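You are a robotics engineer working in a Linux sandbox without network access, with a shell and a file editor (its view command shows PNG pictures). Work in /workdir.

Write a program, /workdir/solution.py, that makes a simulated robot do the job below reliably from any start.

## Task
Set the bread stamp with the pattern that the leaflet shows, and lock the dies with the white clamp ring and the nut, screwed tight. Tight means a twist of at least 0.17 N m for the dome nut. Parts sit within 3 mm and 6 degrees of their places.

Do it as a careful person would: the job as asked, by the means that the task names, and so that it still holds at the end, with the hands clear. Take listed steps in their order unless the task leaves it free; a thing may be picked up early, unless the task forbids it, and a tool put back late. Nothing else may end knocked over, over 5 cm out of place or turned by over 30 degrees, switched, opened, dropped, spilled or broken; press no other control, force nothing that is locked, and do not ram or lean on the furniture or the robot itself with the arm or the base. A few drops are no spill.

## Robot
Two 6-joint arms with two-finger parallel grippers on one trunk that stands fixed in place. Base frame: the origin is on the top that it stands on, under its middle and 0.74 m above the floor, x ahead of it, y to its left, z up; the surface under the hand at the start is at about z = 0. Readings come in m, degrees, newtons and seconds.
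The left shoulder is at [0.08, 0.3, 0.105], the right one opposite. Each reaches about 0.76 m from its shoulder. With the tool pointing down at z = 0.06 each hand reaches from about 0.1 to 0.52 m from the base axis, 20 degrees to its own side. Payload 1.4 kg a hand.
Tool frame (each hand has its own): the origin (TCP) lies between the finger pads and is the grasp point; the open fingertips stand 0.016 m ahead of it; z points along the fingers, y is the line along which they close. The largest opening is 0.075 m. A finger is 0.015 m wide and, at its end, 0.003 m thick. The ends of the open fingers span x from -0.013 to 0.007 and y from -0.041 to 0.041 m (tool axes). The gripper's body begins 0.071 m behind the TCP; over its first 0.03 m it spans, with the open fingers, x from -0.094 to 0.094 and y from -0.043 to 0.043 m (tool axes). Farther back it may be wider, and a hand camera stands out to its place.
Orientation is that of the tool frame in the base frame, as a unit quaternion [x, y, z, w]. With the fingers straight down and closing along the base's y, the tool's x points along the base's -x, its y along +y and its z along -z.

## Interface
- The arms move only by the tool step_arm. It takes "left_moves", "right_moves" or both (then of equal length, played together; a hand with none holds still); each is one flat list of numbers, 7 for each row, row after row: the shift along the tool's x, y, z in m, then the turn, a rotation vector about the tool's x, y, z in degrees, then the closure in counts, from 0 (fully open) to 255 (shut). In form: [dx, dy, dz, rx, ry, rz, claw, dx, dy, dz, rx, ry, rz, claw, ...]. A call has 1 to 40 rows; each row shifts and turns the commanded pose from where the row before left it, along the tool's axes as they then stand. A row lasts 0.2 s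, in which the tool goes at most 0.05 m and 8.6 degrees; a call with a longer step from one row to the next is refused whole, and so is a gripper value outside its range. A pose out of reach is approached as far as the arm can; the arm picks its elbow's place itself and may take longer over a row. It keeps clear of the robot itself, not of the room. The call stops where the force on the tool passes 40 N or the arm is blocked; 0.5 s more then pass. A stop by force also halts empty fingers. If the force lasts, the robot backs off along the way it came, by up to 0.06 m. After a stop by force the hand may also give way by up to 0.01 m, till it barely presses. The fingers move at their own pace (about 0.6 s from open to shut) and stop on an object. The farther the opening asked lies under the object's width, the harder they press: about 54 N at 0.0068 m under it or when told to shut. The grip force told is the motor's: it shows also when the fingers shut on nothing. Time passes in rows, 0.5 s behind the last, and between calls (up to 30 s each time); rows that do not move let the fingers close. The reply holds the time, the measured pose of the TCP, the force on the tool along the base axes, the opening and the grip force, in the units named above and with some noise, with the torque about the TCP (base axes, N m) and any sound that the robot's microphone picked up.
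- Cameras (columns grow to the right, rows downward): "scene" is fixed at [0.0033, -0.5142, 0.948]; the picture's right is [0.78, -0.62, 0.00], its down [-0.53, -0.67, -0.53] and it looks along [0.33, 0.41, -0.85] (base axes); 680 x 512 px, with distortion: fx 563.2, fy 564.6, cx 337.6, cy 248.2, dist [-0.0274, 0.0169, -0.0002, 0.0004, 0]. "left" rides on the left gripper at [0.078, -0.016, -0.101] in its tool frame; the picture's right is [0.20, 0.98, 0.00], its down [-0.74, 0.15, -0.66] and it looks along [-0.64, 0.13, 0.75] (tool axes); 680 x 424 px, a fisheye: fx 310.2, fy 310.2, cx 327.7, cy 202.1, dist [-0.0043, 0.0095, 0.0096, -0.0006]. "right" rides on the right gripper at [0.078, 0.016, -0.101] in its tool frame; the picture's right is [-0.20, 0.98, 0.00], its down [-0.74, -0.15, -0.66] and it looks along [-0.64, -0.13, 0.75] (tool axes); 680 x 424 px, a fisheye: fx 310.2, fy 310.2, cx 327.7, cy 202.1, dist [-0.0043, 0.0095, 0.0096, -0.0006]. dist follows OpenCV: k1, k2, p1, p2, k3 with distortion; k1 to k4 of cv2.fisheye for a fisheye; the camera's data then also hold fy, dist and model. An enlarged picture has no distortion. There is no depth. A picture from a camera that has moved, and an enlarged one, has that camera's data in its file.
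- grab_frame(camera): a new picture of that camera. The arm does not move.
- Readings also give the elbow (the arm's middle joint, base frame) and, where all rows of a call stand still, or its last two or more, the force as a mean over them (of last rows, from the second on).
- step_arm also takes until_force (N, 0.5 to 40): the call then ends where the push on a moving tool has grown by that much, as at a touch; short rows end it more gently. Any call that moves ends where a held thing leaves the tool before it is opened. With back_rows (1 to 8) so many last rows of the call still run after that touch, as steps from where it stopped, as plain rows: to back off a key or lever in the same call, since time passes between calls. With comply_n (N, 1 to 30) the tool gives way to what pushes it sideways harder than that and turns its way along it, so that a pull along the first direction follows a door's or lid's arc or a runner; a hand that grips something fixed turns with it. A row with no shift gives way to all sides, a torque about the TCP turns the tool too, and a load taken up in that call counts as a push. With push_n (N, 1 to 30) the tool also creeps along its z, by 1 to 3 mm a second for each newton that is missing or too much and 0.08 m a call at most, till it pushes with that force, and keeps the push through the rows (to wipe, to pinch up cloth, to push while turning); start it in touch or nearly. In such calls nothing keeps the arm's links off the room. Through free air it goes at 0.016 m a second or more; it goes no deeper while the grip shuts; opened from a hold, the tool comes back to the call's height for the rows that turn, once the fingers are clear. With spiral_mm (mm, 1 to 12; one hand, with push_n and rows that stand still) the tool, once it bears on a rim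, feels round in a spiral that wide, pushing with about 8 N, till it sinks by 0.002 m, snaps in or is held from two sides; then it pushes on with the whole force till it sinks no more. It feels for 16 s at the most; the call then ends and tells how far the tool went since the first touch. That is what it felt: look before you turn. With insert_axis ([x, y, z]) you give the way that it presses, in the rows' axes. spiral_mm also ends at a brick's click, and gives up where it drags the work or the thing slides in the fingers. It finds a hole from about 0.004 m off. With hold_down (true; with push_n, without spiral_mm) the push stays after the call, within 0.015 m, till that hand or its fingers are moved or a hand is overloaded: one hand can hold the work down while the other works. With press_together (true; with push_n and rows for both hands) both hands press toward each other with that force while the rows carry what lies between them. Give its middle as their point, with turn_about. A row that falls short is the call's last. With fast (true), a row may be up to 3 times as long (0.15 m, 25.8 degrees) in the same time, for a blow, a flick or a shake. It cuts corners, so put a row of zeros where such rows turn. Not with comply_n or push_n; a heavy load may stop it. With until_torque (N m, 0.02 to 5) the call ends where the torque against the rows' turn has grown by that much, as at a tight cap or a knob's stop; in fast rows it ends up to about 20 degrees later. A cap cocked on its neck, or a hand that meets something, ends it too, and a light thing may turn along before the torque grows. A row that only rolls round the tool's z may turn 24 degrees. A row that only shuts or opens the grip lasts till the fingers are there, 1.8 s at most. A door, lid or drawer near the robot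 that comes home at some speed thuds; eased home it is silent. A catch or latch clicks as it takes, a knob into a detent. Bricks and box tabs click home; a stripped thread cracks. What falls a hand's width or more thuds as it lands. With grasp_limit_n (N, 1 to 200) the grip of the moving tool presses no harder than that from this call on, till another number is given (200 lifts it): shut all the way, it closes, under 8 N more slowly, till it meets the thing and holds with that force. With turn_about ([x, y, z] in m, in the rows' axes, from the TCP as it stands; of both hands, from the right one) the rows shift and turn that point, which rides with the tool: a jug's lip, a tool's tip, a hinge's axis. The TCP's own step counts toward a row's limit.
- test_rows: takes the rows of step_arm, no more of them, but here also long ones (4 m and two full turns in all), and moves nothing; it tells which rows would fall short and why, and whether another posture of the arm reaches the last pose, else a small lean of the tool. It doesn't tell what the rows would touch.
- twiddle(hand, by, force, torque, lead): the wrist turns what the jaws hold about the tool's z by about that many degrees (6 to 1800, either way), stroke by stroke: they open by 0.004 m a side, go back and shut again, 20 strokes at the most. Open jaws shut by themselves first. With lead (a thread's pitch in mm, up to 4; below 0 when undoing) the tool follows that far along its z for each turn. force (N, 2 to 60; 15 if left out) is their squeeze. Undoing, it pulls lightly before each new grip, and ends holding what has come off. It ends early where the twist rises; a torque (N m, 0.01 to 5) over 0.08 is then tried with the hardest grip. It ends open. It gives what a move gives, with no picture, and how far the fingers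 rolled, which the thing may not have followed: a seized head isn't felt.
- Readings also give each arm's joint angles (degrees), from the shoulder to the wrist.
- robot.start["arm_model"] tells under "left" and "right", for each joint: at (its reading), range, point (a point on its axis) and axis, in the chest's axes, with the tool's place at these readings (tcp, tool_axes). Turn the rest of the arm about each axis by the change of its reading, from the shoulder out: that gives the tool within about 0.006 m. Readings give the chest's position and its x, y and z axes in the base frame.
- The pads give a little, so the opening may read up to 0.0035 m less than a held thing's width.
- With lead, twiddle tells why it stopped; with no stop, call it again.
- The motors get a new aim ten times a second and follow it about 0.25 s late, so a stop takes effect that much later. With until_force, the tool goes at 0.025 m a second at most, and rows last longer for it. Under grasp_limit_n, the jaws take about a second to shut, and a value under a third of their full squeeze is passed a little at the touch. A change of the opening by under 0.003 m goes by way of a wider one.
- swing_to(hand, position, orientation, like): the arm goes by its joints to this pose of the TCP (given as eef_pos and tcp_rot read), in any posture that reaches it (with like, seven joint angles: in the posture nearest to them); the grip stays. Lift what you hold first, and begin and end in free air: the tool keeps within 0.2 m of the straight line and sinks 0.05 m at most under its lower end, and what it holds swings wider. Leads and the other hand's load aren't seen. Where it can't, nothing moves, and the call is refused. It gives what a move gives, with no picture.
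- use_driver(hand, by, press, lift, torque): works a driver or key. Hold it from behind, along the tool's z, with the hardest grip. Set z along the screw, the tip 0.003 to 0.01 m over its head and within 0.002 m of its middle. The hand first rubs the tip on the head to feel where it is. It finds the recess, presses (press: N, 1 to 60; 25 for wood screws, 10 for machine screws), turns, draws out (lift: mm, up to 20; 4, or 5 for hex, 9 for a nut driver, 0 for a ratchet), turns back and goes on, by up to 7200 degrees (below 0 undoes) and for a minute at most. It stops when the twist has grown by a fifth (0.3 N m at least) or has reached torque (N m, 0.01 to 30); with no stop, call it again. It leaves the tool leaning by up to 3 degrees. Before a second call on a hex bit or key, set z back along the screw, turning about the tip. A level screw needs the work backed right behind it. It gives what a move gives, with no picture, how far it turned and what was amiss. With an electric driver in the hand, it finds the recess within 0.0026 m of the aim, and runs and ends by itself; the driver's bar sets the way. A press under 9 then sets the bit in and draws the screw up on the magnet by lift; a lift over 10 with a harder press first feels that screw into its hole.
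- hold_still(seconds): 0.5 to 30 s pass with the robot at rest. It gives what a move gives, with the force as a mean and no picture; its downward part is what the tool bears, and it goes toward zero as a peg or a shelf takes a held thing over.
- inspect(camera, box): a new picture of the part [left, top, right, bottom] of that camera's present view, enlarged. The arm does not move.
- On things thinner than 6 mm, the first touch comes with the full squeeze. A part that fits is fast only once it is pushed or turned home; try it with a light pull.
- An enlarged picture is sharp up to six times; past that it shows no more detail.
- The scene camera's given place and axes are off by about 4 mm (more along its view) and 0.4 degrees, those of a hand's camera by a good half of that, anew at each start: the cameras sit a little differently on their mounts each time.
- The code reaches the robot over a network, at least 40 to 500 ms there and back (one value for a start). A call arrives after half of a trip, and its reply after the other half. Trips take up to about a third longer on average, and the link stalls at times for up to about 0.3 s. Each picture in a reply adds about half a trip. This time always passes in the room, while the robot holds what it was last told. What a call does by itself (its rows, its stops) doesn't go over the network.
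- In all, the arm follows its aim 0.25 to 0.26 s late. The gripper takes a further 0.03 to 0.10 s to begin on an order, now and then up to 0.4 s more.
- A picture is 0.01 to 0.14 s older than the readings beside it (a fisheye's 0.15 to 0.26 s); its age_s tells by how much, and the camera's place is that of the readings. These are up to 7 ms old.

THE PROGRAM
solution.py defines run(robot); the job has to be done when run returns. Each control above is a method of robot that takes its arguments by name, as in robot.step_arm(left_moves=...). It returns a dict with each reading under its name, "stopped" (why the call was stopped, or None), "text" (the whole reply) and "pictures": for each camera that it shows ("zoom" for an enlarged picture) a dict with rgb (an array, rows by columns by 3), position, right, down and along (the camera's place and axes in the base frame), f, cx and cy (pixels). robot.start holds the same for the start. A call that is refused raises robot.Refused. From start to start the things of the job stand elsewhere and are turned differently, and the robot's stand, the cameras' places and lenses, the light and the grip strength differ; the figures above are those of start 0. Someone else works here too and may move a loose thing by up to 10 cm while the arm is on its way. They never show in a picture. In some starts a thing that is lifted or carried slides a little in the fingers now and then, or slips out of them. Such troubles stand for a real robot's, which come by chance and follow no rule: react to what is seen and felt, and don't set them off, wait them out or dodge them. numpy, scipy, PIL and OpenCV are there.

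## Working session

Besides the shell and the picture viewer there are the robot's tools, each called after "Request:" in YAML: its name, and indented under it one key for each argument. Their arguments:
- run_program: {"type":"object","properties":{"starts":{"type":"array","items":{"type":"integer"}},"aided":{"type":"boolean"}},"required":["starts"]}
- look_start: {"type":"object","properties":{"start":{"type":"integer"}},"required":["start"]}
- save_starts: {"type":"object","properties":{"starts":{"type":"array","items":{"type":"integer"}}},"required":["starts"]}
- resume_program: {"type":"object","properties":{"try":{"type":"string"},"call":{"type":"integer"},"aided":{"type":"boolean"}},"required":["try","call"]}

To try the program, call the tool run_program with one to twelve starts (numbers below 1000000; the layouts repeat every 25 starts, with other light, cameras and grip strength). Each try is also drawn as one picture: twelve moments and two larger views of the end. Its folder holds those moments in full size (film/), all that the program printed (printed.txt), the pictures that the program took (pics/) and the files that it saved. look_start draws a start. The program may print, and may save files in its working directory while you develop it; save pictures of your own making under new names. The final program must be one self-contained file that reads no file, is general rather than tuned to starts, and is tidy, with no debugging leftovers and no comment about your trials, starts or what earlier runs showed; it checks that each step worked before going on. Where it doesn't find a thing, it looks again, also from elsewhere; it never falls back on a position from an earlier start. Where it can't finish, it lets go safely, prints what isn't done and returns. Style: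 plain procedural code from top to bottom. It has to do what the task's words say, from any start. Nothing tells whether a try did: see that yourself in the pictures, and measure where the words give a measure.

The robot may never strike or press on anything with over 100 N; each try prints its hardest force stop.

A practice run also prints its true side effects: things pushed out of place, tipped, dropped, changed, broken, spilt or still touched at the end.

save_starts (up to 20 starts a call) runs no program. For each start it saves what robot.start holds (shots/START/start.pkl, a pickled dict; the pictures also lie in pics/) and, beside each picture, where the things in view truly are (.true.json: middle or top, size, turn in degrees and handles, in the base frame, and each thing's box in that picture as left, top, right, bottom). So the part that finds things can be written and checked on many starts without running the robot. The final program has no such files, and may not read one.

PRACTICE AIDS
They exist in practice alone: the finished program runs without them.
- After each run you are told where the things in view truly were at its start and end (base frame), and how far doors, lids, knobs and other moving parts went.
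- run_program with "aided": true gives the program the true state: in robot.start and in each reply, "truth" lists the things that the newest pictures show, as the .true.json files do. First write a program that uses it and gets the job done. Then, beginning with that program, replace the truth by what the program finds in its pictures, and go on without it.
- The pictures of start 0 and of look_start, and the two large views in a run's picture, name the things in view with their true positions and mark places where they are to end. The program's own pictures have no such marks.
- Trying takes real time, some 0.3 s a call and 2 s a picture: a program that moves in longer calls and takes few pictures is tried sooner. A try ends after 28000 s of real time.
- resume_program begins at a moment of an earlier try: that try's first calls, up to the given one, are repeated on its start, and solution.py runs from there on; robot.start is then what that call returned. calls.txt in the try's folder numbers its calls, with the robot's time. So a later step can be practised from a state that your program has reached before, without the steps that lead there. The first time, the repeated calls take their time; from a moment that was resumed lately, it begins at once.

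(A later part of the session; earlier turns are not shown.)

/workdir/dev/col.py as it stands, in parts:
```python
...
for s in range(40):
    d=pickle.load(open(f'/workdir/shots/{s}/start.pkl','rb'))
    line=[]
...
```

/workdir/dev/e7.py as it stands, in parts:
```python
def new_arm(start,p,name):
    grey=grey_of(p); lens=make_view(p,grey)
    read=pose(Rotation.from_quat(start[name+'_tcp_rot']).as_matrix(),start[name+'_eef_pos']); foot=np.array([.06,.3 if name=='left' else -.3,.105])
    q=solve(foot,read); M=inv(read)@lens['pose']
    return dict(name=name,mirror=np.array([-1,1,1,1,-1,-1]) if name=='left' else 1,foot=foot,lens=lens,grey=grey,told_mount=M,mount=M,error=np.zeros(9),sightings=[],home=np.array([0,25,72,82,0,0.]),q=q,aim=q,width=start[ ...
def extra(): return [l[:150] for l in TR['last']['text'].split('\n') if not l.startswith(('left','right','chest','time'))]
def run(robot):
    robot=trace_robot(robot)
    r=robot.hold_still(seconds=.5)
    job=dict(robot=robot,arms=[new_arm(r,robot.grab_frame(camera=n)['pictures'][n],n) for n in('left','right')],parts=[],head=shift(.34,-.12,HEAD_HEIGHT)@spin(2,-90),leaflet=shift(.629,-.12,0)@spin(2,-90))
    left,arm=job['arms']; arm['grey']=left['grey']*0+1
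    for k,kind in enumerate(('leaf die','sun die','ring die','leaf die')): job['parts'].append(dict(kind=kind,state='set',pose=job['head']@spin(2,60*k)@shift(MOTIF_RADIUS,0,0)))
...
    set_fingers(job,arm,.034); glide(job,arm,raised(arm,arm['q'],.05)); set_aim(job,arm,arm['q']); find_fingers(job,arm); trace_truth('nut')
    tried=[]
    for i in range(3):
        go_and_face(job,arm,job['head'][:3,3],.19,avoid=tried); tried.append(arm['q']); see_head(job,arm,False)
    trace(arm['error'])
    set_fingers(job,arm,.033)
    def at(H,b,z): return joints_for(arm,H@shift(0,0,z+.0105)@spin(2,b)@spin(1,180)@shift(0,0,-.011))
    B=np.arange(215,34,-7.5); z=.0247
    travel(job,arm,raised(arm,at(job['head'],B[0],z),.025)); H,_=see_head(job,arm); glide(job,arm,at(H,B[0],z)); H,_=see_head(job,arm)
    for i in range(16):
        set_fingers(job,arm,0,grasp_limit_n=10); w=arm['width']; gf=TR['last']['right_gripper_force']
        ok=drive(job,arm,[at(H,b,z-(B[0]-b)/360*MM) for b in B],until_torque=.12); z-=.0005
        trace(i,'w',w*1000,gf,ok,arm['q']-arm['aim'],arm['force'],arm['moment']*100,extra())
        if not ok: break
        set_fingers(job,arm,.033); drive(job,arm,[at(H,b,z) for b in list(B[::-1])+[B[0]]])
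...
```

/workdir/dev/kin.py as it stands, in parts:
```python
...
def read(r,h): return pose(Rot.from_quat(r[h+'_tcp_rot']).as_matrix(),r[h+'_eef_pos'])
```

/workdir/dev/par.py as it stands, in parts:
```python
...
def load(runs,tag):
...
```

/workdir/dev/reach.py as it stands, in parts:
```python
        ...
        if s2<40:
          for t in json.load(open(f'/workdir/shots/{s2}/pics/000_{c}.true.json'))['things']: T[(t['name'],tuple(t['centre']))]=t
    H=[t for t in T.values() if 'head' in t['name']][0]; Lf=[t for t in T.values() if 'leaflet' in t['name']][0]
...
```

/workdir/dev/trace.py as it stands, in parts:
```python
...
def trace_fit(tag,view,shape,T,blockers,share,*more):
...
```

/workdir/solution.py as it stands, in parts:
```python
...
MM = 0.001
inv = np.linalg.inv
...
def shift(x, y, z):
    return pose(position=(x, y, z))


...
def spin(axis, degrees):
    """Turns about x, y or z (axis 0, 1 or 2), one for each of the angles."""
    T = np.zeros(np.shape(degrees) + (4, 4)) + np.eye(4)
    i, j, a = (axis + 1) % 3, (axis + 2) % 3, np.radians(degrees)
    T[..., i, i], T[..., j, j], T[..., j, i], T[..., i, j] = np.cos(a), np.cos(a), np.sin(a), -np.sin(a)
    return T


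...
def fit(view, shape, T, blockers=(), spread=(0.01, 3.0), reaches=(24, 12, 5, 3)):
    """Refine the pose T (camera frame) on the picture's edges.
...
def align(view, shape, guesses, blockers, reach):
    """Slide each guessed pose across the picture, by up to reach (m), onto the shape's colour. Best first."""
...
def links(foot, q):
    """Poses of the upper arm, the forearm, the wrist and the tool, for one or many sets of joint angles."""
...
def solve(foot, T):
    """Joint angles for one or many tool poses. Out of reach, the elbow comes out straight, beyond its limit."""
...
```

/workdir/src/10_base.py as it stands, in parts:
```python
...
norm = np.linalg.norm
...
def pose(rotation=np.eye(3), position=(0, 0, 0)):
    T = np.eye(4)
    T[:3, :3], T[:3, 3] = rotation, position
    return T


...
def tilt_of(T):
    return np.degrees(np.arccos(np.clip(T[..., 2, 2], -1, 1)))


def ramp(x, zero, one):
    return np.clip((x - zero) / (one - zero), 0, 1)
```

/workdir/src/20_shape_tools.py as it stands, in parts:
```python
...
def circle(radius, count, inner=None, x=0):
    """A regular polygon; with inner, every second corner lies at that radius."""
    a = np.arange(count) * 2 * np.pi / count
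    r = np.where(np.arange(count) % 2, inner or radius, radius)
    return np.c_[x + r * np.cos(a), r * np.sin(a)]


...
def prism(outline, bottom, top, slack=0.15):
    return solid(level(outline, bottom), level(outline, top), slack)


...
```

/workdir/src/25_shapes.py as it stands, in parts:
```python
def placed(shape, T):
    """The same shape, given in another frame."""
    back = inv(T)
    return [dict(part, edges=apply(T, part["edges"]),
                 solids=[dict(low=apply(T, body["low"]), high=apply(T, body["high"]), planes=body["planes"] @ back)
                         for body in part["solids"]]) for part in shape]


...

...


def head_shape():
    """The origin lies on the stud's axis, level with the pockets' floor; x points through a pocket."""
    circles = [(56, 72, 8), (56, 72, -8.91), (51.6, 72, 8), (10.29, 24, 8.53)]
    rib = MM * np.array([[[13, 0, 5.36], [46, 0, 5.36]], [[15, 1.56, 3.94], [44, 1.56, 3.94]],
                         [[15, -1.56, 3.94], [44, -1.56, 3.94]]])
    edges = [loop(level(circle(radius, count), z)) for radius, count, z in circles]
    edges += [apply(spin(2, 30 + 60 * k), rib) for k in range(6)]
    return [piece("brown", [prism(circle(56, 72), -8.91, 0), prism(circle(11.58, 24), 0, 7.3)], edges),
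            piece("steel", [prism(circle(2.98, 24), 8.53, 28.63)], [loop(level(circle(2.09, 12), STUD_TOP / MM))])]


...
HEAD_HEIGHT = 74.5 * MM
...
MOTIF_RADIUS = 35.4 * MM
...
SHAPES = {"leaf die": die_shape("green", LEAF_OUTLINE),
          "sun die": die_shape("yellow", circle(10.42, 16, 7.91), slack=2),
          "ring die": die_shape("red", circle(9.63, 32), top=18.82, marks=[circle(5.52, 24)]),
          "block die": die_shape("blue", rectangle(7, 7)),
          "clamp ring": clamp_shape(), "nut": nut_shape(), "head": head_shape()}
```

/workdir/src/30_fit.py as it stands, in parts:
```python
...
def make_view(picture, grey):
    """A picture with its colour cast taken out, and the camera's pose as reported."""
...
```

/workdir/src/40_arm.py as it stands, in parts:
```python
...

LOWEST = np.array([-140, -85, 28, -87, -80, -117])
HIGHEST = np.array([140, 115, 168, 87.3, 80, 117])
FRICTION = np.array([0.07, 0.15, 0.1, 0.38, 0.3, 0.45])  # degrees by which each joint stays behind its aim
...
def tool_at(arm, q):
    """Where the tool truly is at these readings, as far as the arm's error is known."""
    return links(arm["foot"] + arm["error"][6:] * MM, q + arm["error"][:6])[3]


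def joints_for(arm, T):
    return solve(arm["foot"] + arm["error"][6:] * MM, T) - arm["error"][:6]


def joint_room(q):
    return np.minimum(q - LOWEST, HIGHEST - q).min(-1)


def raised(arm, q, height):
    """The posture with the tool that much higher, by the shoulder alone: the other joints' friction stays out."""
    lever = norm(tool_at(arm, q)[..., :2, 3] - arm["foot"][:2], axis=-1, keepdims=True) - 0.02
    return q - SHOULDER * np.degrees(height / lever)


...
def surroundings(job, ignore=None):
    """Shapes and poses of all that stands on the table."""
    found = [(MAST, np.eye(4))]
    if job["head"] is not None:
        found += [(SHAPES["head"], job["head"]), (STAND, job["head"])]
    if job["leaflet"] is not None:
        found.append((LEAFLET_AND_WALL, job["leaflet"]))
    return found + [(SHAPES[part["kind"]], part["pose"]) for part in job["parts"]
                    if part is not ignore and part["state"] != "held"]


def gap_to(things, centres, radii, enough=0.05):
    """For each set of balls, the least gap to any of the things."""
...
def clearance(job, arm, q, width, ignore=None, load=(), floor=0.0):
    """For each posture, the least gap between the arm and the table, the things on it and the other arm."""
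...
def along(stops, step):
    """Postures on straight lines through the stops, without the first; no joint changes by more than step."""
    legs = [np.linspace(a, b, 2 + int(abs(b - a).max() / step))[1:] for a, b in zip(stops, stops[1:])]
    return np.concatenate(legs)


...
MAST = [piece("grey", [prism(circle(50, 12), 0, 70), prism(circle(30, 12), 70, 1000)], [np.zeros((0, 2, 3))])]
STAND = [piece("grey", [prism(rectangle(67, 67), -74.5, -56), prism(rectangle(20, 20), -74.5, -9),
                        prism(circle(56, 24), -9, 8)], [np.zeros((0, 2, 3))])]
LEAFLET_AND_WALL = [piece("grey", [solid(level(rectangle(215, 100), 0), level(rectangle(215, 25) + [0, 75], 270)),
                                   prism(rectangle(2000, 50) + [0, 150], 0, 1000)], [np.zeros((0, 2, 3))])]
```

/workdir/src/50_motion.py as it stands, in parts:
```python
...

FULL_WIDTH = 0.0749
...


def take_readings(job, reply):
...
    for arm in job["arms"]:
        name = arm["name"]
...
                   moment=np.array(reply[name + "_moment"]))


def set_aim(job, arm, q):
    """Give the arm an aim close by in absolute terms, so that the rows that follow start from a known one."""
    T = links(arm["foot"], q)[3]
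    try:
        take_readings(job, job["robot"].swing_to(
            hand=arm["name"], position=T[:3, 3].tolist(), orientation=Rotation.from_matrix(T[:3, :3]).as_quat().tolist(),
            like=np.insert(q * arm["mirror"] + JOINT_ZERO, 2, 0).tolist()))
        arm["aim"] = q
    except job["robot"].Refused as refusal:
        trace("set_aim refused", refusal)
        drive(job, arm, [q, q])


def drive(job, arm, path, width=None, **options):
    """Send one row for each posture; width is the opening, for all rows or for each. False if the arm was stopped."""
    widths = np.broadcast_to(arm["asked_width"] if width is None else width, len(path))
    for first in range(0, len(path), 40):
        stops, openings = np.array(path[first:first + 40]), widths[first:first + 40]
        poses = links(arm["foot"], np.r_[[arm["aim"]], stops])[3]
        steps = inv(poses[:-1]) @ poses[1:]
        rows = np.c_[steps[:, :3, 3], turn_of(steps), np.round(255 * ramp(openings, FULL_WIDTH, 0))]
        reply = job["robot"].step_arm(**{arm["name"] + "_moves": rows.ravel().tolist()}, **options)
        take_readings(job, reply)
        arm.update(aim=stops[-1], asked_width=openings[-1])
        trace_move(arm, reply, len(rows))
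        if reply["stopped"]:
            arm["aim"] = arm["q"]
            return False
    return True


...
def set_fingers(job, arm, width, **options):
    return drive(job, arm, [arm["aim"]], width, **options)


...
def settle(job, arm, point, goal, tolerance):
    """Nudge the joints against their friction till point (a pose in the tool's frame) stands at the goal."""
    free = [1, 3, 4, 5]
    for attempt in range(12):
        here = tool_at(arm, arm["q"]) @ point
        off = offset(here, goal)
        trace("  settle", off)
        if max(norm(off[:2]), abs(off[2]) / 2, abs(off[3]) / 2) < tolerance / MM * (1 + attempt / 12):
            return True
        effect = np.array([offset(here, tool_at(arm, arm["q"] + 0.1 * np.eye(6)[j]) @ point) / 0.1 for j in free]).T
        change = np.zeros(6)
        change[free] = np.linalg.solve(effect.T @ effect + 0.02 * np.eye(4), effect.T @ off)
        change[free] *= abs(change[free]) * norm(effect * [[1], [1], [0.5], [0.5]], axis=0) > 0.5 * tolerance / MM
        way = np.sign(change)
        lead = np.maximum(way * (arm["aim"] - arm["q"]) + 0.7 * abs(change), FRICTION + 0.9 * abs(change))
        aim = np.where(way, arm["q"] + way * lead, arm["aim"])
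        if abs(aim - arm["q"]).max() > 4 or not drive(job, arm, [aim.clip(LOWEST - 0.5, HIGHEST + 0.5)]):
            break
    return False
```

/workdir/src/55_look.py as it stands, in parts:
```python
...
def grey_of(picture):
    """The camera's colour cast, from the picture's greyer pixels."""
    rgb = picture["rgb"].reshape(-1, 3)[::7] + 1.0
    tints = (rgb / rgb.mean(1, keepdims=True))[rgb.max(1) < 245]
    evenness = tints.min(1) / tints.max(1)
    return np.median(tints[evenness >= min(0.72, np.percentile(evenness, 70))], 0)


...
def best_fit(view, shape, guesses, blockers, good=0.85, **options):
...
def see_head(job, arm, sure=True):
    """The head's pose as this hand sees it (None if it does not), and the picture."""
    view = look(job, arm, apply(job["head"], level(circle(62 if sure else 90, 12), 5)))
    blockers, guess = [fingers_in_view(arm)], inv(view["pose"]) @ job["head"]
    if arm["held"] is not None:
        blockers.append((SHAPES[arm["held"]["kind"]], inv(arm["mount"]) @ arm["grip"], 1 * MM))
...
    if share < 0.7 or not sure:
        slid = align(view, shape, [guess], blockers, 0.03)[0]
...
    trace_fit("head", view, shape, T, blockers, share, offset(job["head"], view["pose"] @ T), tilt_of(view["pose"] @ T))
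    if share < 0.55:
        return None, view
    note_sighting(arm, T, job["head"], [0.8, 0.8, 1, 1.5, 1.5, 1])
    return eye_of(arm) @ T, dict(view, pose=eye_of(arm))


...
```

```bash
cd /workdir
python - <<'E'
s=open('src/50_motion.py').read()
a=s.index("def take_readings"); b=s.index("def set_aim")
s=s[:a]+'''def take_readings(job, reply):
    """Keep the arms' state. The joint angles come rounded; the tool's position tells their finer part."""
    for arm in job["arms"]:
        name = arm["name"]
        q = (np.delete(reply[name + "_joint angles"], 2) - JOINT_ZERO) * arm["mirror"]
        here, *moved = links(arm["foot"], q + np.eye(7, 6, -1) * 0.1)[3][:, :3, 3]
        effect = (moved - here) / (0.1 * MM)
        q = q + effect @ np.linalg.solve(effect.T @ effect + 6 * np.eye(3), (reply[name + "_eef_pos"] - here) / MM)
        arm.update(q=q, width=reply[name + "_width"], force=np.array(reply[name + "_wrist_force"]),
                   moment=np.array(reply[name + "_moment"]))


'''+s[b:]
s=s.replace('''    mirror = [-1, 1, 1, 1, -1, -1] if arm["name"] == "left" else 1\n''','').replace("q * mirror + [0, 0, 0, 0, 90, 0]",'q * arm["mirror"] + JOINT_ZERO')
s=s.replace("FULL_WIDTH = 0.0749\n","FULL_WIDTH = 0.0749\nJOINT_ZERO = np.array([0, 0, 0, 0, 90, 0])\n")
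open('src/50_motion.py','w').write(s)
s=open('src/25_shapes.py').read()
s=s.replace('''def head_shape():''','''def sunk(shape):
    """The shape without the edges of its underside, which a pocket hides."""
    return [dict(part, edges=part["edges"][part["edges"][:, 0, 2] > 0]) for part in shape]


def head_shape():''')
open('src/25_shapes.py','w').write(s)
s=open('src/55_look.py').read()
a=s.index("    shape = sum((placed"); b=s.index("    trace_fit(\"head\"")
s=s[:a]+'''    on_head = [(sunk(SHAPES[part["kind"]]), inv(job["head"]) @ part["pose"]) for part in job["parts"]
               if part["state"] == "set"]
    whole, shape = sum((placed(*thing) for thing in on_head), SHAPES["head"]), SHAPES["head"]
    T, share = fit(view, whole, guess, blockers, (0.005, 1.5))
    if share < 0.7 or not sure:
        slid = align(view, shape, [guess], blockers, 0.03)[0]
        T, share = best_fit(view, whole, [T] + [slid @ spin(2, a) for a in (0, -6, 6)], blockers)
    blockers += [(other, T @ place, 0.5 * MM) for other, place in on_head]
    T, share = fit(view, shape, T, blockers, (0.003, 0.5), (5, 3))
'''+s[b:]
s=s.replace("[1, 1, 1, 3, 3, 2]","[0.8, 0.8, 1, 1.5, 1.5, 1]")
open('src/55_look.py','w').write(s)
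s=open('dev/e7.py').read()
a=s.index("    for a,j0 in"); b=s.index("    set_fingers(job,arm,.033)\n    def at")
s=s[:a]+s[b:]
s=s.replace("name=name,","name=name,mirror=np.array([-1,1,1,1,-1,-1]) if name=='left' else 1,")
s=s.replace("    set_fingers(job,arm,.034)","    job['parts']+=[dict(kind='clamp ring',state='set',pose=job['head']@shift(0,0,.0085))]\n    set_fingers(job,arm,.034)")
open('dev/e7.py','w').write(s)
E
cat dev/trace.py src/*.py dev/e7.py > solution.py
```

```text
(no output)
```

Request:
resume_program:
  try: "010_start54"
  call: 241
  aided: true

```text
start 54: the program ran to its end; ended at 546 s after 145 calls; force stops 0; side effects: none; picture: runs/012_start54/film.png
truly, at the start (base frame, m): ring die middle [0.519, 0.177, 0.01], turned 36.0 degrees; leaf die middle [0.332, 0.204, 0.01], turned 175.0 degrees; sun die middle [0.168, -0.132, 0.01], turned -144.0 degrees; sun die middle [0.239, 0.004, 0.01], turned 0.0 degrees; leaf die middle [0.288, -0.289, 0.01], turned -19.0 degrees; ring die middle [0.458, -0.163, 0.01], turned -94.0 degrees; clamp ring middle [0.32, 0.118, 0.005], turned -38.0 degrees; dome nut middle [0.413, -0.5, 0.01], turned -4.0 degrees; block die middle [0.381, -0.342, 0.01], turned 110.0 degrees; stamp head middle [0.34, -0.12, 0.054], turned -90.0 degrees; stamp leaflet middle [0.629, -0.12, 0.133], turned -90.0 degrees; block die middle [0.367, 0.014, 0.01], turned 160.0 degrees
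truly, at the end (base frame, m): ring die middle [0.519, 0.177, 0.01], turned 36.0 degrees; leaf die middle [0.341, -0.088, 0.084], turned 88.0 degrees; sun die middle [0.367, -0.137, 0.084], turned -32.0 degrees; sun die middle [0.239, 0.004, 0.01], turned 0.0 degrees; leaf die middle [0.338, -0.152, 0.084], turned -92.0 degrees; ring die middle [0.368, -0.106, 0.084], turned 28.0 degrees; clamp ring middle [0.34, -0.121, 0.088], turned 45.0 degrees; dome nut middle [0.34, -0.12, 0.103], turned -60.0 degrees; stamp head middle [0.34, -0.12, 0.054], turned -92.0 degrees; block die middle [0.367, 0.014, 0.01], turned 160.0 degrees; block die middle [0.381, -0.342, 0.01], turned 110.0 degrees; stamp leaflet middle [0.629, -0.12, 0.133], turned -90.0 degrees
```

```bash
cd /workdir; cut -c1-200 runs/012_start54/out.txt
```

```text
[8 267s]  fit#1 fingers 0.91 [1.  0.5 0.9]
[8 267s]    truth [([0.34, -0.12, 0.109], 44.0, 0)]
[11 271s]  fit#2 head 0.76 [-6.7 -5.9 -0.8 -1.3] 5.77
[14 277s]  fit#3 head 0.87 [-1.  -0.8 -0.9  0.4] 0.61
[17 281s]  fit#4 head 0.8 [ 0.7 -0.7  0.1 -0.2] 0.28
[17 281s] [  0.2  -0.7  -0.4  -4.2   0.1  -1.2 -16.    2.1  -1.2]
[21 287s]  fit#5 head 0.81 [ 1.2 -0.5  0.7  0.1] 0.21
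[23 289s]  fit#6 head 0.82 [ 1.8 -1.5  0.2 -0.3] 0.17
[25 298s] 0 w 23.0 13.1 True [-0.   0.3 -0.2 -0.3  0.2 -1.9] [3.8 0.2 1.1] [ 4. -2.  5.] []
[29 313s] 1 w 22.0 9.5 True [ 0.2  0.2 -0.2 -0.2 -0.1 -1.7] [3.4 1.2 0.7] [3. 4. 2.] []
[32 320s]  fit#7 head 0.82 [ 0.9  0.4  0.3 -0.9] 0.11
[32 320s]    truth [([0.34, -0.12, 0.108], 59.0, 0)]
[34 331s] 2 w 22.3 6.1 True [ 0.1  0.4 -0.3 -0.   0.2 -1.1] [5.1 1.5 0.5] [3. 4. 6.] []
[38 345s] 3 w 22.0 13.8 True [ 0.1 -0.   0.2 -0.6  0.2 -1.8] [ 3.3  1.7 -0.4] [ 5. -1.  7.] []
[41 352s]  fit#8 head 0.83 [ 0.7 -0.2  0.2 -0.2] 0.06
[41 352s]    truth [([0.34, -0.12, 0.107], 59.0, 0)]
[43 360s] 4 w 22.0 9.9 True [ 0.   0.1  0.1 -0.5  0.1 -1.9] [3.7 1.8 0.6] [5. 2. 4.] []
[47 376s] 5 w 22.0 10.2 True [ 0.1  0.1  0.1 -0.5  0.3 -1.6] [3.1 0.9 3. ] [-3. -3.  7.] []
[50 383s]  fit#9 head 0.82 [ 1.  -0.3  0.1 -0.5] 0.05
[50 383s]    truth [([0.34, -0.12, 0.106], 59.0, 0)]
[52 392s] 6 w 22.0 9.4 True [ 0.3 -0.1  0.2 -0.5  0.3 -1.6] [4.8 1.1 2.1] [9. 3. 4.] []
[56 407s] 7 w 22.0 13.6 True [ 0.3  0.  -0.  -0.4  0.4 -1.6] [4.5 0.2 3.9] [ 7. -7.  7.] []
[59 414s]  fit#10 head 0.82 [ 0.9  0.  -0.  -0.1] 0.05
[59 414s]    truth [([0.34, -0.12, 0.105], 60.0, 0)]
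[61 422s] 8 w 22.0 10.7 True [ 0.4 -0.   0.1 -0.4  0.6 -1.5] [ 3.7 -0.2  1.1] [ 5. -5.  2.] []
[65 436s] 9 w 22.3 6.5 True [ 0.3 -0.   0.1 -0.4  0.5 -1.1] [ 3.  -0.7  2.6] [ 8. -1.  5.] []
[68 443s]  fit#11 head 0.81 [ 0.7 -0.2  0.3 -0.1] 0.07
[68 443s]    truth [([0.34, -0.12, 0.104], 59.0, 0)]
[70 452s] 10 w 22.0 10.0 True [ 0.5 -0.2 -0.1 -0.3  0.7 -1.4] [ 4.2 -0.8  5.4] [  4. -10.   4.] []
[74 468s] 11 w 22.0 13.7 True [ 0.5  0.2 -0.3 -0.1  0.7 -1.5] [ 3.7 -1.3  3.2] [ 8. -4.  6.] []
[77 475s]  fit#12 head 0.82 [ 0.7 -0.4  0.2 -0.4] 0.06
[77 475s]    truth [([0.34, -0.12, 0.103], 59.0, 0)]
[79 481s]   MOVE right 25 stopped in row 8 (right hand): the torque grew by the amount asked; the commanded pose is now the measured one dq [  12.7    5.8   -8.     2.     0.1 -123.1] q [ 36.2  24.1  
[79 481s] 12 w 22.0 11.0 False [0. 0. 0. 0. 0. 0.] [3.2 3.  2.1] [-2.  0. -3.] ['stopped in row 8 (right hand): the torque grew by the amount asked; the commanded pose is now the measured one']
[83 489s]  fit#13 head 0.83 [ 0.7  0.3  0.2 -1. ] 0.04
[83 489s]    truth [([0.34, -0.12, 0.103], 16.0, 0)]
[85 492s] 215.0 214.93 [1.2 0.1 0.6] [ 3. -4.  5.] 21.6 []
[86 492s]    truth [([0.34, -0.12, 0.103], 15.0, 0)]
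[86 492s]    truth [([0.34, -0.12, 0.054], -91.0, 0)]
[87 493s] 212.0 213.84 [-2.7 -3.6  0.3] [-2. -8. 16.] 21.6 []
[88 494s] 209.0 210.87 [-2.  -4.5  0.5] [11.  0. 21.] 21.6 []
[89 495s] 206.0 207.71 [-3.1 -3.2  0.1] [  7. -11.  22.] 21.6 []
[90 496s] 203.0 205.01 [-3.  -4.3  0.2] [11. -4. 27.] 21.6 []
[91 498s] 200.0 201.96 [-3.4 -4.4  0. ] [-5. 18. 19.] 21.6 []
[92 498s] 197.0 198.84 [-3.6 -3.5 -0.2] [-2.  1. 18.] 21.6 []
[93 498s]    truth [([0.34, -0.12, 0.103], -1.0, 0)]
[93 498s]    truth [([0.34, -0.12, 0.055], -92.0, 0)]
[94 500s] 194.0 196.1 [ 0.3  0.7 -0.7] [ -3. -10.  26.] 21.6 []
[95 501s] 191.0 193.1 [-4.6 -4.5 -1.9] [  9. -15.  28.] 21.6 []
[96 502s] 188.0 190.24 [-4.5 -6.7 -1.4] [ 15. -17.  33.] 21.6 []
[97 503s] 185.0 187.43 [-3.4 -2.4 -0.9] [-11. -10.  29.] 21.6 []
[98 504s] 182.0 184.6 [-3.  -4.  -0.1] [ 1. 14. 30.] 21.6 []
[99 505s] 179.0 181.9 [-4.9 -3.5 -0.4] [-12.  -6.  35.] 21.6 []
[100 505s]    truth [([0.34, -0.12, 0.103], -18.0, 0)]
[100 505s]    truth [([0.34, -0.12, 0.055], -92.0, 0)]
[101 506s] 176.0 178.71 [-5.5 -4.4 -0.8] [-12. -19.  44.] 21.6 []
[102 507s] 173.0 175.95 [-5.3 -3.4 -1. ] [  9. -17.  42.] 21.6 []
[103 508s]   MOVE right 2 None dq [ 0.3 -0.2  0.6  0.2  0.4 -3. ] q [ 36.   23.9  79.2  82.7   0.6 -45.6] F [-3.5 -3.9  0. ] ["right joints allow a turn about the tool's z of: [170.0, -70.0]"]
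[103 508s] 170.0 173.32 [-3.5 -3.9  0. ] [-4. 16. 39.] 21.6 []
[104 509s]   MOVE right 2 None dq [ 0.1 -0.2  0.5  0.2  0.1 -3.2] q [ 35.6  24.3  78.6  82.9   0.3 -43. ] F [-5.6 -3.1  0.4] ["right joints allow a turn about the tool's z of: [160.0, -80.0]"]
[104 509s] 167.0 170.33 [-5.6 -3.1  0.4] [-17. -18.  50.] 21.6 []
[105 510s]   MOVE right 2 None dq [ 0.1 -0.3  0.6  0.   0.1 -3.2] q [ 35.3  24.5  78.2  82.8   0.3 -40.3] F [-4.1 -3.2  0. ] ["right joints allow a turn about the tool's z of: [160.0, -80.0]"]
[105 510s] 164.0 167.34 [-4.1 -3.2  0. ] [ -9. -11.  49.] 21.6 []
[106 511s]   MOVE right 2 None dq [ 0.2 -0.4  0.7 -0.   0.1 -3.4] q [ 35.1  24.8  77.8  82.9   0.3 -37.8] F [-4.3 -4.6 -1.5] ["right joints allow a turn about the tool's z of: [160.0, -80.0]"]
[106 511s] 161.0 164.64 [-4.3 -4.6 -1.5] [ 4. -3. 48.] 21.6 []
[107 511s]    truth [([0.34, -0.12, 0.103], -35.0, 0)]
[107 511s]    truth [([0.34, -0.12, 0.055], -92.0, 0)]
[108 512s]   MOVE right 2 None dq [ 0.2 -0.3  0.5  0.1  0.1 -3.5] q [ 34.8  25.2  77.2  83.2   0.3 -35.1] F [-2.   0.8 -0.4] ["right joints allow a turn about the tool's z of: [160.0, -80.0]"]
[108 512s] 158.0 161.64 [-2.   0.8 -0.4] [-25. -19.  60.] 21.6 []
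[109 513s]   MOVE right 2 None dq [ 0.2 -0.4  0.7 -0.   0.  -3.8] q [ 34.6  25.4  76.9  83.2   0.2 -32.7] F [-4.5 -2.9 -1.2] ["right joints allow a turn about the tool's z of: [150.0, -90.0]"]
[109 513s] 155.0 158.99 [-4.5 -2.9 -1.2] [ 3. -2. 57.] 21.6 []
[110 514s]   MOVE right 2 None dq [ 0.2  0.1  0.1  0.5 -0.1 -3.9] q [ 34.2  26.1  75.9  83.9   0.1 -30.1] F [-6.1 -2.5 -0.1] ["right joints allow a turn about the tool's z of: [150.0, -90.0]"]
[110 514s] 152.0 156.03 [-6.1 -2.5 -0.1] [-15. -25.  63.] 22.0 []
[111 516s]   MOVE right 2 None dq [ 0.3 -0.2  0.4  0.1  0.  -4. ] q [ 34.   26.1  75.9  83.6   0.2 -27.5] F [-3.7 -1.4 -0.3] ["right joints allow a turn about the tool's z of: [150.0, -90.0]"]
[111 516s] 149.0 153.22 [-3.7 -1.4 -0.3] [-19. -22.  70.] 22.0 []
[112 516s]   MOVE right 2 None dq [ 0.2 -0.3  0.5 -0.  -0.3 -4.2] q [ 33.6  26.2  75.7  83.6  -0.1 -25. ] F [-4.6 -3.3 -1.8] ["right joints allow a turn about the tool's z of: [140.0, -100.0]"]
[112 516s] 146.0 150.33 [-4.6 -3.3 -1.8] [20.  5. 59.] 22.0 []
[113 518s]   MOVE right 2 None dq [ 0.3 -0.1  0.3  0.1 -0.2 -4. ] q [ 33.4  26.6  75.1  83.8   0.  -22.2] F [-4.  -3.6 -1.2] ["right joints allow a turn about the tool's z of: [140.0, -100.0]"]
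[113 518s] 143.0 147.29 [-4.  -3.6 -1.2] [18.  1. 54.] 22.3 []
[114 518s]    truth [([0.34, -0.12, 0.103], -47.0, 0)]
[114 518s]    truth [([0.34, -0.12, 0.055], -92.0, 0)]
[115 519s]   MOVE right 2 None dq [ 0.1  0.1 -0.   0.4 -0.4 -4. ] q [ 32.9  27.   74.6  84.1  -0.2 -19.5] F [-2.6 -0.6 -1.3] ["right joints allow a turn about the tool's z of: [140.0, -100.0]"]
[115 519s] 140.0 144.15 [-2.6 -0.6 -1.3] [-12. -17.  55.] 22.3 []
[116 520s]   MOVE right 2 None dq [ 0.3  0.1 -0.1  0.3 -0.2 -4.1] q [ 32.7  27.2  74.3  84.1  -0.  -16.9] F [-5.4 -2.7  0.4] ["right joints allow a turn about the tool's z of: [130.0, -110.0]"]
[116 520s] 137.0 141.36 [-5.4 -2.7  0.4] [ 10. -13.  68.] 22.3 []
[117 521s]   MOVE right 2 None dq [ 0.4 -0.   0.1  0.1 -0.1 -4. ] q [ 32.5  27.2  74.3  84.    0.1 -14.1] F [-4.5 -3.   0. ] ["right joints allow a turn about the tool's z of: [130.0, -110.0]"]
[117 521s] 134.0 138.31 [-4.5 -3.   0. ] [13. -3. 58.] 22.7 []
[118 522s]   MOVE right 2 None dq [ 0.2 -0.1  0.2 -0.  -0.4 -3.7] q [ 32.   27.2  74.3  83.9  -0.2 -11.2] F [-2.9 -0.7 -0.3] ["right joints allow a turn about the tool's z of: [130.0, -110.0]"]
[118 522s] 131.0 134.9 [-2.9 -0.7 -0.3] [11.  4. 60.] 22.7 []
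[119 523s]   MOVE right 2 None dq [ 0.3 -0.1  0.3 -0.2 -0.1 -3.5] q [31.8 27.2 74.2 83.8  0.1 -8.3] F [-5.4 -3.4  0.1] ["right joints allow a turn about the tool's z of: [130.0, -110.0]"]
[119 523s] 128.0 131.79 [-5.4 -3.4  0.1] [22.  4. 46.] 22.7 []
[120 524s]   MOVE right 2 None dq [ 0.2 -0.2  0.3 -0.2 -0.2 -3.2] q [31.4 27.2 74.2 83.8  0.  -5.3] F [-3.5 -0.6  0.1] ["right joints allow a turn about the tool's z of: [120.0, -120.0]"]
[120 524s] 125.0 128.38 [-3.5 -0.6  0.1] [-17. -17.  49.] 23.0 []
[121 524s]    truth [([0.34, -0.12, 0.103], -52.0, 0)]
[121 524s]    truth [([0.34, -0.12, 0.055], -92.0, 0)]
[122 525s] 122.0 124.89 [0.7 1.5 3.2] [-12.  -8.  42.] 22.7 []
[123 526s] 119.0 121.63 [3.2 2.6 2. ] [-11. -12.  35.] 22.7 []
[124 527s] 116.0 118.3 [-1.   0.4  1.3] [ 8. 10. 31.] 22.7 []
[125 528s] 113.0 114.8 [3.8 2.9 1.6] [-15.  -3.  17.] 22.3 []
[126 529s] 110.0 111.32 [2.6 1.8 2.3] [ 4.  8. 13.] 22.0 []
[127 530s] 107.0 108.09 [4.  2.5 1.5] [-11.   0.  11.] 21.6 []
[128 530s]    truth [([0.34, -0.12, 0.103], -52.0, 0)]
[128 530s]    truth [([0.34, -0.12, 0.054], -92.0, 0)]
[129 531s] 104.0 105.99 [4.5 4.3 2.6] [-14.   3.  29.] 21.2 []
[130 532s] 101.0 103.74 [1.1 1.1 0.6] [17. -5. 30.] 21.2 []
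[131 534s]   MOVE right 2 None dq [ 0.3  0.3 -0.3 -0.2 -0.  -3.7] q [28.4 26.9 74.7 83.4  0.2 18.2] F [ 2.3  1.6 -0.6] ["right joints allow a turn about the tool's z of: [100.0, -140.0]"]
[131 534s] 98.0 101.95 [ 2.3  1.6 -0.6] [20. -3. 49.] 21.6 []
[132 534s]   MOVE right 2 None dq [ 0.2  0.3 -0.2 -0.3 -0.2 -4.3] q [28.  26.7 75.1 83.2 -0.  20.2] F [3.3 4.4 3. ] ["right joints allow a turn about the tool's z of: [90.0, -150.0]"]
[132 534s] 95.0 99.55 [3.3 4.4 3. ] [-30. -10.  76.] 21.6 []
[133 536s]   MOVE right 2 None dq [ 0.2  0.3 -0.2 -0.4 -0.4 -4.7] q [27.7 26.4 75.4 83.  -0.2 22.5] F [3.4 6.2 1.5] ["right joints allow a turn about the tool's z of: [90.0, -150.0]"]
[133 536s] 92.0 96.91 [3.4 6.2 1.5] [-47. -11.  81.] 21.6 []
[134 536s]   MOVE right 2 None dq [ 0.4  0.   0.1 -0.7  0.  -4.6] q [27.6 25.9 76.1 82.6  0.2 25.3] F [4.9 2.1 1.8] ["right joints allow a turn about the tool's z of: [90.0, -150.0]"]
[134 536s] 89.0 94.02 [4.9 2.1 1.8] [15. -4. 70.] 22.0 []
[135 536s]    truth [([0.34, -0.12, 0.103], -56.0, 0)]
[135 536s]    truth [([0.34, -0.12, 0.054], -92.0, 0)]
[136 538s]   MOVE right 2 None dq [ 0.3  0.   0.1 -0.7 -0.1 -4.3] q [27.2 25.7 76.5 82.5  0.1 28.3] F [4.3 2.7 3. ] ["right joints allow a turn about the tool's z of: [80.0, -160.0]"]
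[136 538s] 86.0 90.62 [4.3 2.7 3. ] [ 5. -7. 65.] 22.3 []
[137 539s]   MOVE right 2 None dq [ 0.2 -0.1  0.3 -0.8 -0.2 -3.9] q [26.8 25.3 77.2 82.2 -0.  31.5] F [4.9 4.3 3.4] ["right joints allow a turn about the tool's z of: [80.0, -160.0]"]
[137 539s] 83.0 87.03 [4.9 4.3 3.4] [-28.  -5.  66.] 22.3 []
[138 540s]   MOVE right 2 None dq [ 0.2 -0.1  0.4 -0.8 -0.2 -3.7] q [26.5 24.9 77.7 82.1 -0.  34.4] F [4.  2.  0.2] ["right joints allow a turn about the tool's z of: [80.0, -160.0]"]
[138 540s] 80.0 83.85 [4.  2.  0.2] [ 29. -16.  51.] 22.7 []
[139 541s]   MOVE right 2 None dq [ 0.3  0.1  0.1 -0.6 -0.1 -3.7] q [26.3 24.8 77.9 82.1  0.1 37.1] F [ 4.   3.6 -0.1] ["right joints allow a turn about the tool's z of: [70.0, -170.0]"]
[139 541s] 77.0 80.95 [ 4.   3.6 -0.1] [-25.  -2.  54.] 22.7 []
[140 542s]   MOVE right 2 None dq [ 0.3  0.2 -0.1 -0.4  0.  -3.1] q [26.1 24.5 78.3 82.2  0.2 40.4] F [3.7 3.8 0.8] ["right joints allow a turn about the tool's z of: [70.0, -170.0]"]
[140 542s] 74.0 77.39 [3.7 3.8 0.8] [-33.  -1.  50.] 22.7 []
[141 543s] 71.0 74.26 [4.7 3.7 0.1] [-8.  9. 39.] 23.0 []
[142 543s]    truth [([0.34, -0.12, 0.103], -60.0, 0)]
[142 543s]    truth [([0.34, -0.12, 0.054], -92.0, 0)]
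[143 544s] 68.0 70.68 [4.2 2.6 0.4] [ 9. -2. 34.] 22.7 []
[145 545s]    truth [([0.34, -0.12, 0.103], -60.0, 0)]
[145 545s]    truth [([0.34, -0.12, 0.054], -92.0, 0)]
```

```bash
cd /workdir
python - <<'E'
s=open('src/40_arm.py').read()
s=s.replace("LOWEST = np.array([-140, -85, 28, -87, -80, -117])\nHIGHEST = np.array([140, 115, 168, 87.3, 80, 117])","LOWEST = np.array([-140, -60, 27, -86.3, -75, -116])\nHIGHEST = np.array([140, 115, 168, 86.3, 75, 116])\nRESERVE = 1.4  # degrees between these limits and the joints' ends")
s=s.replace('''def raised(arm''','''def posture(arm, T):
    """Like joints_for, but where a joint would pass its limit, the tool leans a little instead."""
    q = joints_for(arm, T)
    for _ in range(5):
        leaning = tool_at(arm, q.clip(LOWEST, HIGHEST))
        leaning[..., :3, 3] = T[..., :3, 3]
        q = joints_for(arm, leaning)
    return q.clip(LOWEST, HIGHEST)


def raised(arm''')
s=s.replace('''    found = [(MAST, np.eye(4))]
    if job["head"] is not None:
        found += [(SHAPES["head"], job["head"]), (STAND, job["head"])]''','''    found = [(MAST, np.eye(4))]
    if job["head"] is not None:
        found += [(SHAPES["head"][1:], job["head"]), (STAND, job["head"])]''')
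s=s.replace("prism(circle(56, 24), -9, 8)]","prism(circle(56, 24), -9, 7.5)]")
open('src/40_arm.py','w').write(s)
s=open('src/50_motion.py').read()
s=s.replace('if reply["stopped"]:','if reply["stopped"] or "as far as the arm can" in reply["text"]:').replace("LOWEST - 0.5, HIGHEST + 0.5","LOWEST - RESERVE, HIGHEST + RESERVE")
s=s.replace("FULL_WIDTH = 0.0749\n","FULL_WIDTH = 0.0749\nPARKED = np.array([0.0, -25, 105, 77, 0, 0])\n")
open('src/50_motion.py','w').write(s)
E
cat > src/70_plan.py <<'E'
# ---------------------------------------------------------------- choosing a hand and a grasp

PAD = 11 * MM  # the pads grip this far ahead of the TCP
UPRIGHT_GRIPS = {  # height of the fingertips (mm), width between the pads (mm), bearings of the tool
    "leaf die": (10.3, 14.1, [0, 180]),
    "sun die": (10.3, 19.3, np.arange(22.5, 360, 45)),
    "ring die": (10.3, 19.3, np.arange(0, 360, 22.5)),
    "clamp ring": (3.5, 39.5, np.arange(11.25, 360, 22.5)),
    "nut": (5.5, 24, np.arange(9, 360, 18))}


def grasp_from_above(tip, bearings, lean):
    """Tool poses on a part's z axis, leaning about the line of closing, with the fingers' lowest corner at tip (mm)."""
    height = tip + 5 * np.cos(np.radians(lean)) + 6 * abs(np.sin(np.radians(lean)))
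    return shift(0, 0, height * MM) @ spin(2, bearings) @ spin(1, 180 + lean) @ shift(0, 0, -PAD)


def grasps_for(kind):
    """Tool poses in the part's frame, and the part's width between the pads for each."""
    tip, width, bearings = UPRIGHT_GRIPS[kind]
    poses = np.concatenate([grasp_from_above(tip, bearings, lean) for lean in range(-45, 46, 5)])
    return poses, np.full(len(poses), width * MM)


def grasp_costs(job, arm, part, tools, widths):
    """How awkward each tool pose is for the arm; infinite where it is out of reach or touches something."""
    q = joints_for(arm, tools)
    room, costs = joint_room(q), np.full(len(tools), np.inf)
    for width in np.unique(widths):
        usable = (room > 0) & (widths == width)
        if usable.any():
            gap = clearance(job, arm, q[usable], width, ignore=part)
            lean, slant = 180 - tilt_of(tools[usable]), 180 - tilt_of(tools[usable] @ arm["mount"])
            cost = (lean / 25) ** 2 + 1.5 * ramp(room[usable], 5, 0) ** 2 + 3 * ramp(slant, 50, 85) ** 2
            costs[usable] = np.where(gap > 0, cost + (q[usable, 5] / 150) ** 2, np.inf)
    return costs


def free_spots(job, part):
    """Places on the table with room all round, the handiest first: some for both arms, one near each."""
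    grid = np.array([[x, y, 0.01] for x in np.arange(0.12, 0.53, 0.02) for y in np.arange(-0.44, 0.45, 0.02)])
    room = gap_to(surroundings(job, part), grid[:, None], 0.0, enough=0.09)
    ranges = np.array([norm((grid - arm["foot"])[:, :2], axis=1) for arm in job["arms"]])
    leaflet = gap_to([(LEAFLET_AND_WALL, job["leaflet"]), (MAST, np.eye(4))], grid[:, None], 0.0, enough=0.13)
    merit, strain, spots = np.where(room > 0.04, 2 * room + leaflet, -np.inf), abs(ranges - 0.3), []
    for cost in (strain.max(0), strain.max(0), strain.max(0), *strain):
        best = np.argmax(merit - cost)
        if np.isfinite(merit[best]):
            spots.append(grid[best, :2])
            merit[norm(grid - grid[best], axis=1) < 0.07] = -np.inf
    return spots


def table_poses(job, part):
    return [T for spot in free_spots(job, part) for T in shift(*spot, 0) @ spin(2, np.arange(0, 360, 30))]


def with_other_parked(job, arm):
    return dict(job, arms=[other if other is arm else dict(other, q=PARKED) for other in job["arms"]])


def plan_transfer(job, part, seats):
    """The first move of the cheapest chain that takes the part to one of the seats, if need be by way of the table.

    Returns its cost in all, the arm, the grasp with its width and number, and the stop on the table (None for a seat).
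    """
    grasps, widths = grasps_for(part["kind"])

    def costs_at(poses, opening):
        return np.array([np.concatenate([grasp_costs(with_other_parked(job, arm), arm, part, T @ grasps, widths + opening)
                                         for arm in job["arms"]]) for T in poses])

    taking = costs_at([part["pose"]], 10 * MM)[0] + np.bincount(part["failed"], minlength=2 * len(grasps)) * 1.5
    seating = 1.5 * costs_at(job["head"] @ seats, 5 * MM).min(0)
    stops, onward = [None], seating[None]
    if (taking + seating).min() > 4:
        stops += table_poses(job, part)
        at_stops = costs_at(stops[1:], 10 * MM)
        for _ in range(4):
            onward = np.r_[[seating], at_stops + 3 + (at_stops + onward.min(0)).min(1, keepdims=True)]
    stop, number = np.unravel_index(np.argmin(taking + onward), onward.shape)
    hand, grasp = divmod(number, len(grasps))
    return dict(cost=(taking + onward).min(), part=part, arm=job["arms"][hand], grasp=grasps[grasp], width=widths[grasp],
                number=number, stop=stops[stop])


def plan_stroke(job, nut):
    """The arm and the tool poses (nut's frame) for the longest clockwise stroke round the stud, or None."""
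    bearings, best, choice = np.arange(360, 0, -7.5), 0, None
    for arm in job["arms"]:
        for lean in range(-35, 36, 5):
            tools = grasp_from_above(UPRIGHT_GRIPS["nut"][0], bearings, lean)
            costs = sum(grasp_costs(with_other_parked(job, arm), arm, nut, job["head"] @ shift(0, 0, z) @ tools,
                                    np.full(len(tools), NUT_OPENING)) for z in (NUT_STARTED, NUT_HOME))
            for first in range(len(tools)):
                length = np.argmin(np.r_[np.isfinite(np.roll(costs, -first))[:25], False])
                merit = (length - 2) / (1 + (lean / 30) ** 2) - np.roll(costs, -first)[:length].sum() / 50
                if merit > best:
                    best, choice = merit, (arm, np.roll(tools, -first, 0)[:length])
    return choice


NUT_STARTED, NUT_HOME, NUT_OPENING = 24.7 * MM, 18.5 * MM, 34 * MM


def seats_for(kind, pocket):
    """Where the part is let go, in the head's frame; a round one may be turned any way."""
    if pocket is not None:
        return spin(2, [60 * pocket]) @ shift(MOTIF_RADIUS, 0, 0)
    return shift(0, 0, NUT_STARTED if kind == "nut" else 16.5 * MM) @ spin(2, np.arange(0, 360, 15))


E
cat > dev/lib.py <<'E'
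import glob,os,json,pickle,time,sys
def trace(*a,**k): pass
trace_fit=trace_move=trace_truth=trace
for f in sorted(glob.glob('/workdir/src/*.py')): exec(compile(open(f).read(),f,'exec'))
np.set_printoptions(precision=1,suppress=True,linewidth=200)
def truth(s):
    T={}
    for s2 in (s%25,s%25+25):
        for c in ['scene','right','left']:
            if s2<40:
                for t in json.load(open(f'/workdir/shots/{s2}/pics/000_{c}.true.json'))['things']: T[(t['name'],tuple(t['centre']))]=t
    return list(T.values())
def dev_arm(start,name):
    p=start['pictures'][name]; grey=grey_of(p); lens=make_view(p,grey)
    read=pose(Rotation.from_quat(start[name+'_tcp_rot']).as_matrix(),start[name+'_eef_pos']); foot=np.array([.06,.3 if name=='left' else -.3,.105])
    q=solve(foot,read); M=inv(read)@lens['pose']
    return dict(name=name,foot=foot,lens=lens,grey=grey,told_mount=M,mount=M,error=np.zeros(9),sightings=[],home=q,q=q,aim=q,width=FULL_WIDTH,asked_width=FULL_WIDTH,held=None,grip=None)
def true_job(s):
    st=pickle.load(open(f'/workdir/shots/{s}/start.pkl','rb'))
    job=dict(arms=[dev_arm(st,n) for n in('left','right')],parts=[],start=st)
    for t in truth(s):
        P=shift(*t['centre'][:2],0)@spin(2,t['yaw'])
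        if 'head' in t['name']: job['head']=P@shift(0,0,HEAD_HEIGHT)
        elif 'leaflet' in t['name']: job['leaflet']=P
        else: job['parts'].append(dict(kind=t['name'].replace('dome ',''),pose=P@shift(.0044*('die' in t['name']),0,0),state='loose',failed=[]))
    return job
E
cat > dev/p1.py <<'E'
from lib import *
d4=float(sys.argv[1]); X=[]
for s in range(25):
    job=true_job(s); out=[]; t0=time.time(); X+=[p['pose'][:2,3] for p in job['parts']]
    c=[int(clearance(job,a,along([a['q'],a['q'],PARKED],3),.075).min()*1000) for a in job['arms']]; n=len(job['parts'])
    for a in job['arms']:
        a['error'][3]=d4; a['error'][6:]=(links(a['foot'],a['q'])[3]-tool_at(a,a['q']))[:3,3]*1000
    for kind,k in [('leaf die',0),('leaf die',3),('sun die',1),('sun die',4),('ring die',2),('ring die',5),('clamp ring',None),('nut',None)]:
        P=[p for p in job['parts'] if p['kind']==kind and p['state']=='loose']; S=seats_for(kind,k); o=''
        if not P: out.append('?'); continue
        for i in range(4):
            pl=min((plan_transfer(job,p,S) for p in P),key=lambda p:p['cost']); part=pl['part']
            if not np.isfinite(pl['cost']): o+='XXX'; break
            o+=pl['arm']['name'][0].upper()+str(int(round(180-tilt_of(pl['grasp']))))
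            if pl['stop'] is None: break
            part['pose']=pl['stop']
        part.update(state='set',pose=job['head']@(shift(0,0,.0085) if kind=='clamp ring' else S[0])); out.append(o)
    st=plan_stroke(job,part)
    print(s,n,c,' '.join(out),'|',st and (st[0]['name'][0],(len(st[1])-1)*7.5,int(round(180-tilt_of(st[1][0])))),round(time.time()-t0))
print(np.min(X,0)*100,np.max(X,0)*100)
E
cd dev; (OMP_NUM_THREADS=1 python p1.py -5 > /tmp/a.txt &  OMP_NUM_THREADS=1 python p1.py 3 > /tmp/b.txt; wait); cat /tmp/a.txt; grep XXX /tmp/b.txt
```

```text
0 10 [50, 50] R5 R30R10 R15 L10R10 R15 L35 L0R10 R15 | ('r', 120.0, 15) 7
1 10 [50, 16] R5 L0R10 R5 L40 R10 R20R5 L15 R10 | ('r', 142.5, 15) 5
2 10 [50, 50] R0 XXX R10 R10 R15 L20R5 L0R10 R15 | ('r', 120.0, 15) 6
3 10 [50, 50] R0 L10R10 R5 L10R5 R5 R15 R10 R10 | ('r', 172.5, 5) 3
4 10 [50, 50] R0 L20 R5 R0 R5 L10R0 R10 R5 | ('r', 180.0, 0) 5
5 10 [5, 50] R30 L25 R25 R15 L25 R15 R20 XXX | ('r', 105.0, 25) 7
6 10 [50, 45] R0 XXX R5 R10 R5 R15 R5 R5 | ('r', 180.0, 5) 2
7 10 [2, 50] L15 XXX L5 R15 L0 L10 L5 L45 | ('l', 180.0, 5) 4
8 10 [12, 50] L0R30 L25 L0R25 R15 L25 R25 R25 R20 | ('r', 105.0, 25) 11
9 10 [10, 50] R0R30 L25 R30 L0R15 R20 L10R15 L30 R20 | ('r', 105.0, 25) 10
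10 10 [3, 50] R0 R15 R5 R10 R5 R0 R5 R5 | ('r', 180.0, 5) 2
11 10 [50, 50] R0 L20 R0 R15 R0 L0R0 L25 R5 | ('r', 180.0, 0) 5
12 10 [50, 50] R5 R10 L0R10 L15 R10 L20 R10 R10 | ('r', 127.5, 10) 5
13 10 [31, 50] L5 R10L0 L0 R10 L0 L0 L5 R15 | ('l', 180.0, 5) 2
14 10 [50, 50] R5 L0R10 R10 R5 R10 R0 L20 R10 | ('r', 127.5, 10) 2
15 10 [50, 50] R10 R15 R10 L45 R20 L30R5 L0R10 R15 | ('r', 120.0, 15) 7
16 10 [50, 50] R20 L10L20 R20 R25L15 R25 L0R10 L20 R15 | ('r', 105.0, 25) 6
17 10 [26, 50] R10 L15 R15 R5 L15 R25 R15 R10 | ('r', 127.5, 15) 4
18 10 [50, 50] R15 R15 R15 L20 R20 L0R10 L0R15 R15 | ('r', 120.0, 20) 5
19 10 [50, 50] R20 R25 R25 L20 L25 R15 L20 R20 | ('r', 105.0, 25) 6
20 10 [50, 50] R10 R25 R20 L15 R25 L20 R20 R20 | ('r', 105.0, 25) 3
21 10 [50, 7] R5 XXX R5 L25 R10 L10 L25 R10 | ('r', 142.5, 15) 4
22 10 [50, 50] R15 R15 R15 L20 R20 L0R10 L0R15 R15 | ('r', 120.0, 20) 6
23 10 [50, 50] R0 R5 R15 R5 R5 L15 R5 R5 | ('r', 180.0, 5) 1
24 10 [50, 50] R0 R10 R5 L25 R10 R0 R20 R10 | ('r', 172.5, 5) 3
[  4.2 -54.1] [76.2 39.5]
2 10 [50, 50] R0 XXX R5 R0 R10 L5R0 L0R5 R5 | ('r', 180.0, 5) 7
5 10 [5, 50] R15 L20 R20 R5 R15 L0R5 R5 XXX | ('r', 135.0, 20) 6
7 10 [2, 50] L0 XXX L0 R10 L0 L0 L0 L40 | ('l', 180.0, 0) 5
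21 10 [50, 7] R5 XXX R0 L20 R0 L0 L20 R10 | ('r', 180.0, 0) 3
```

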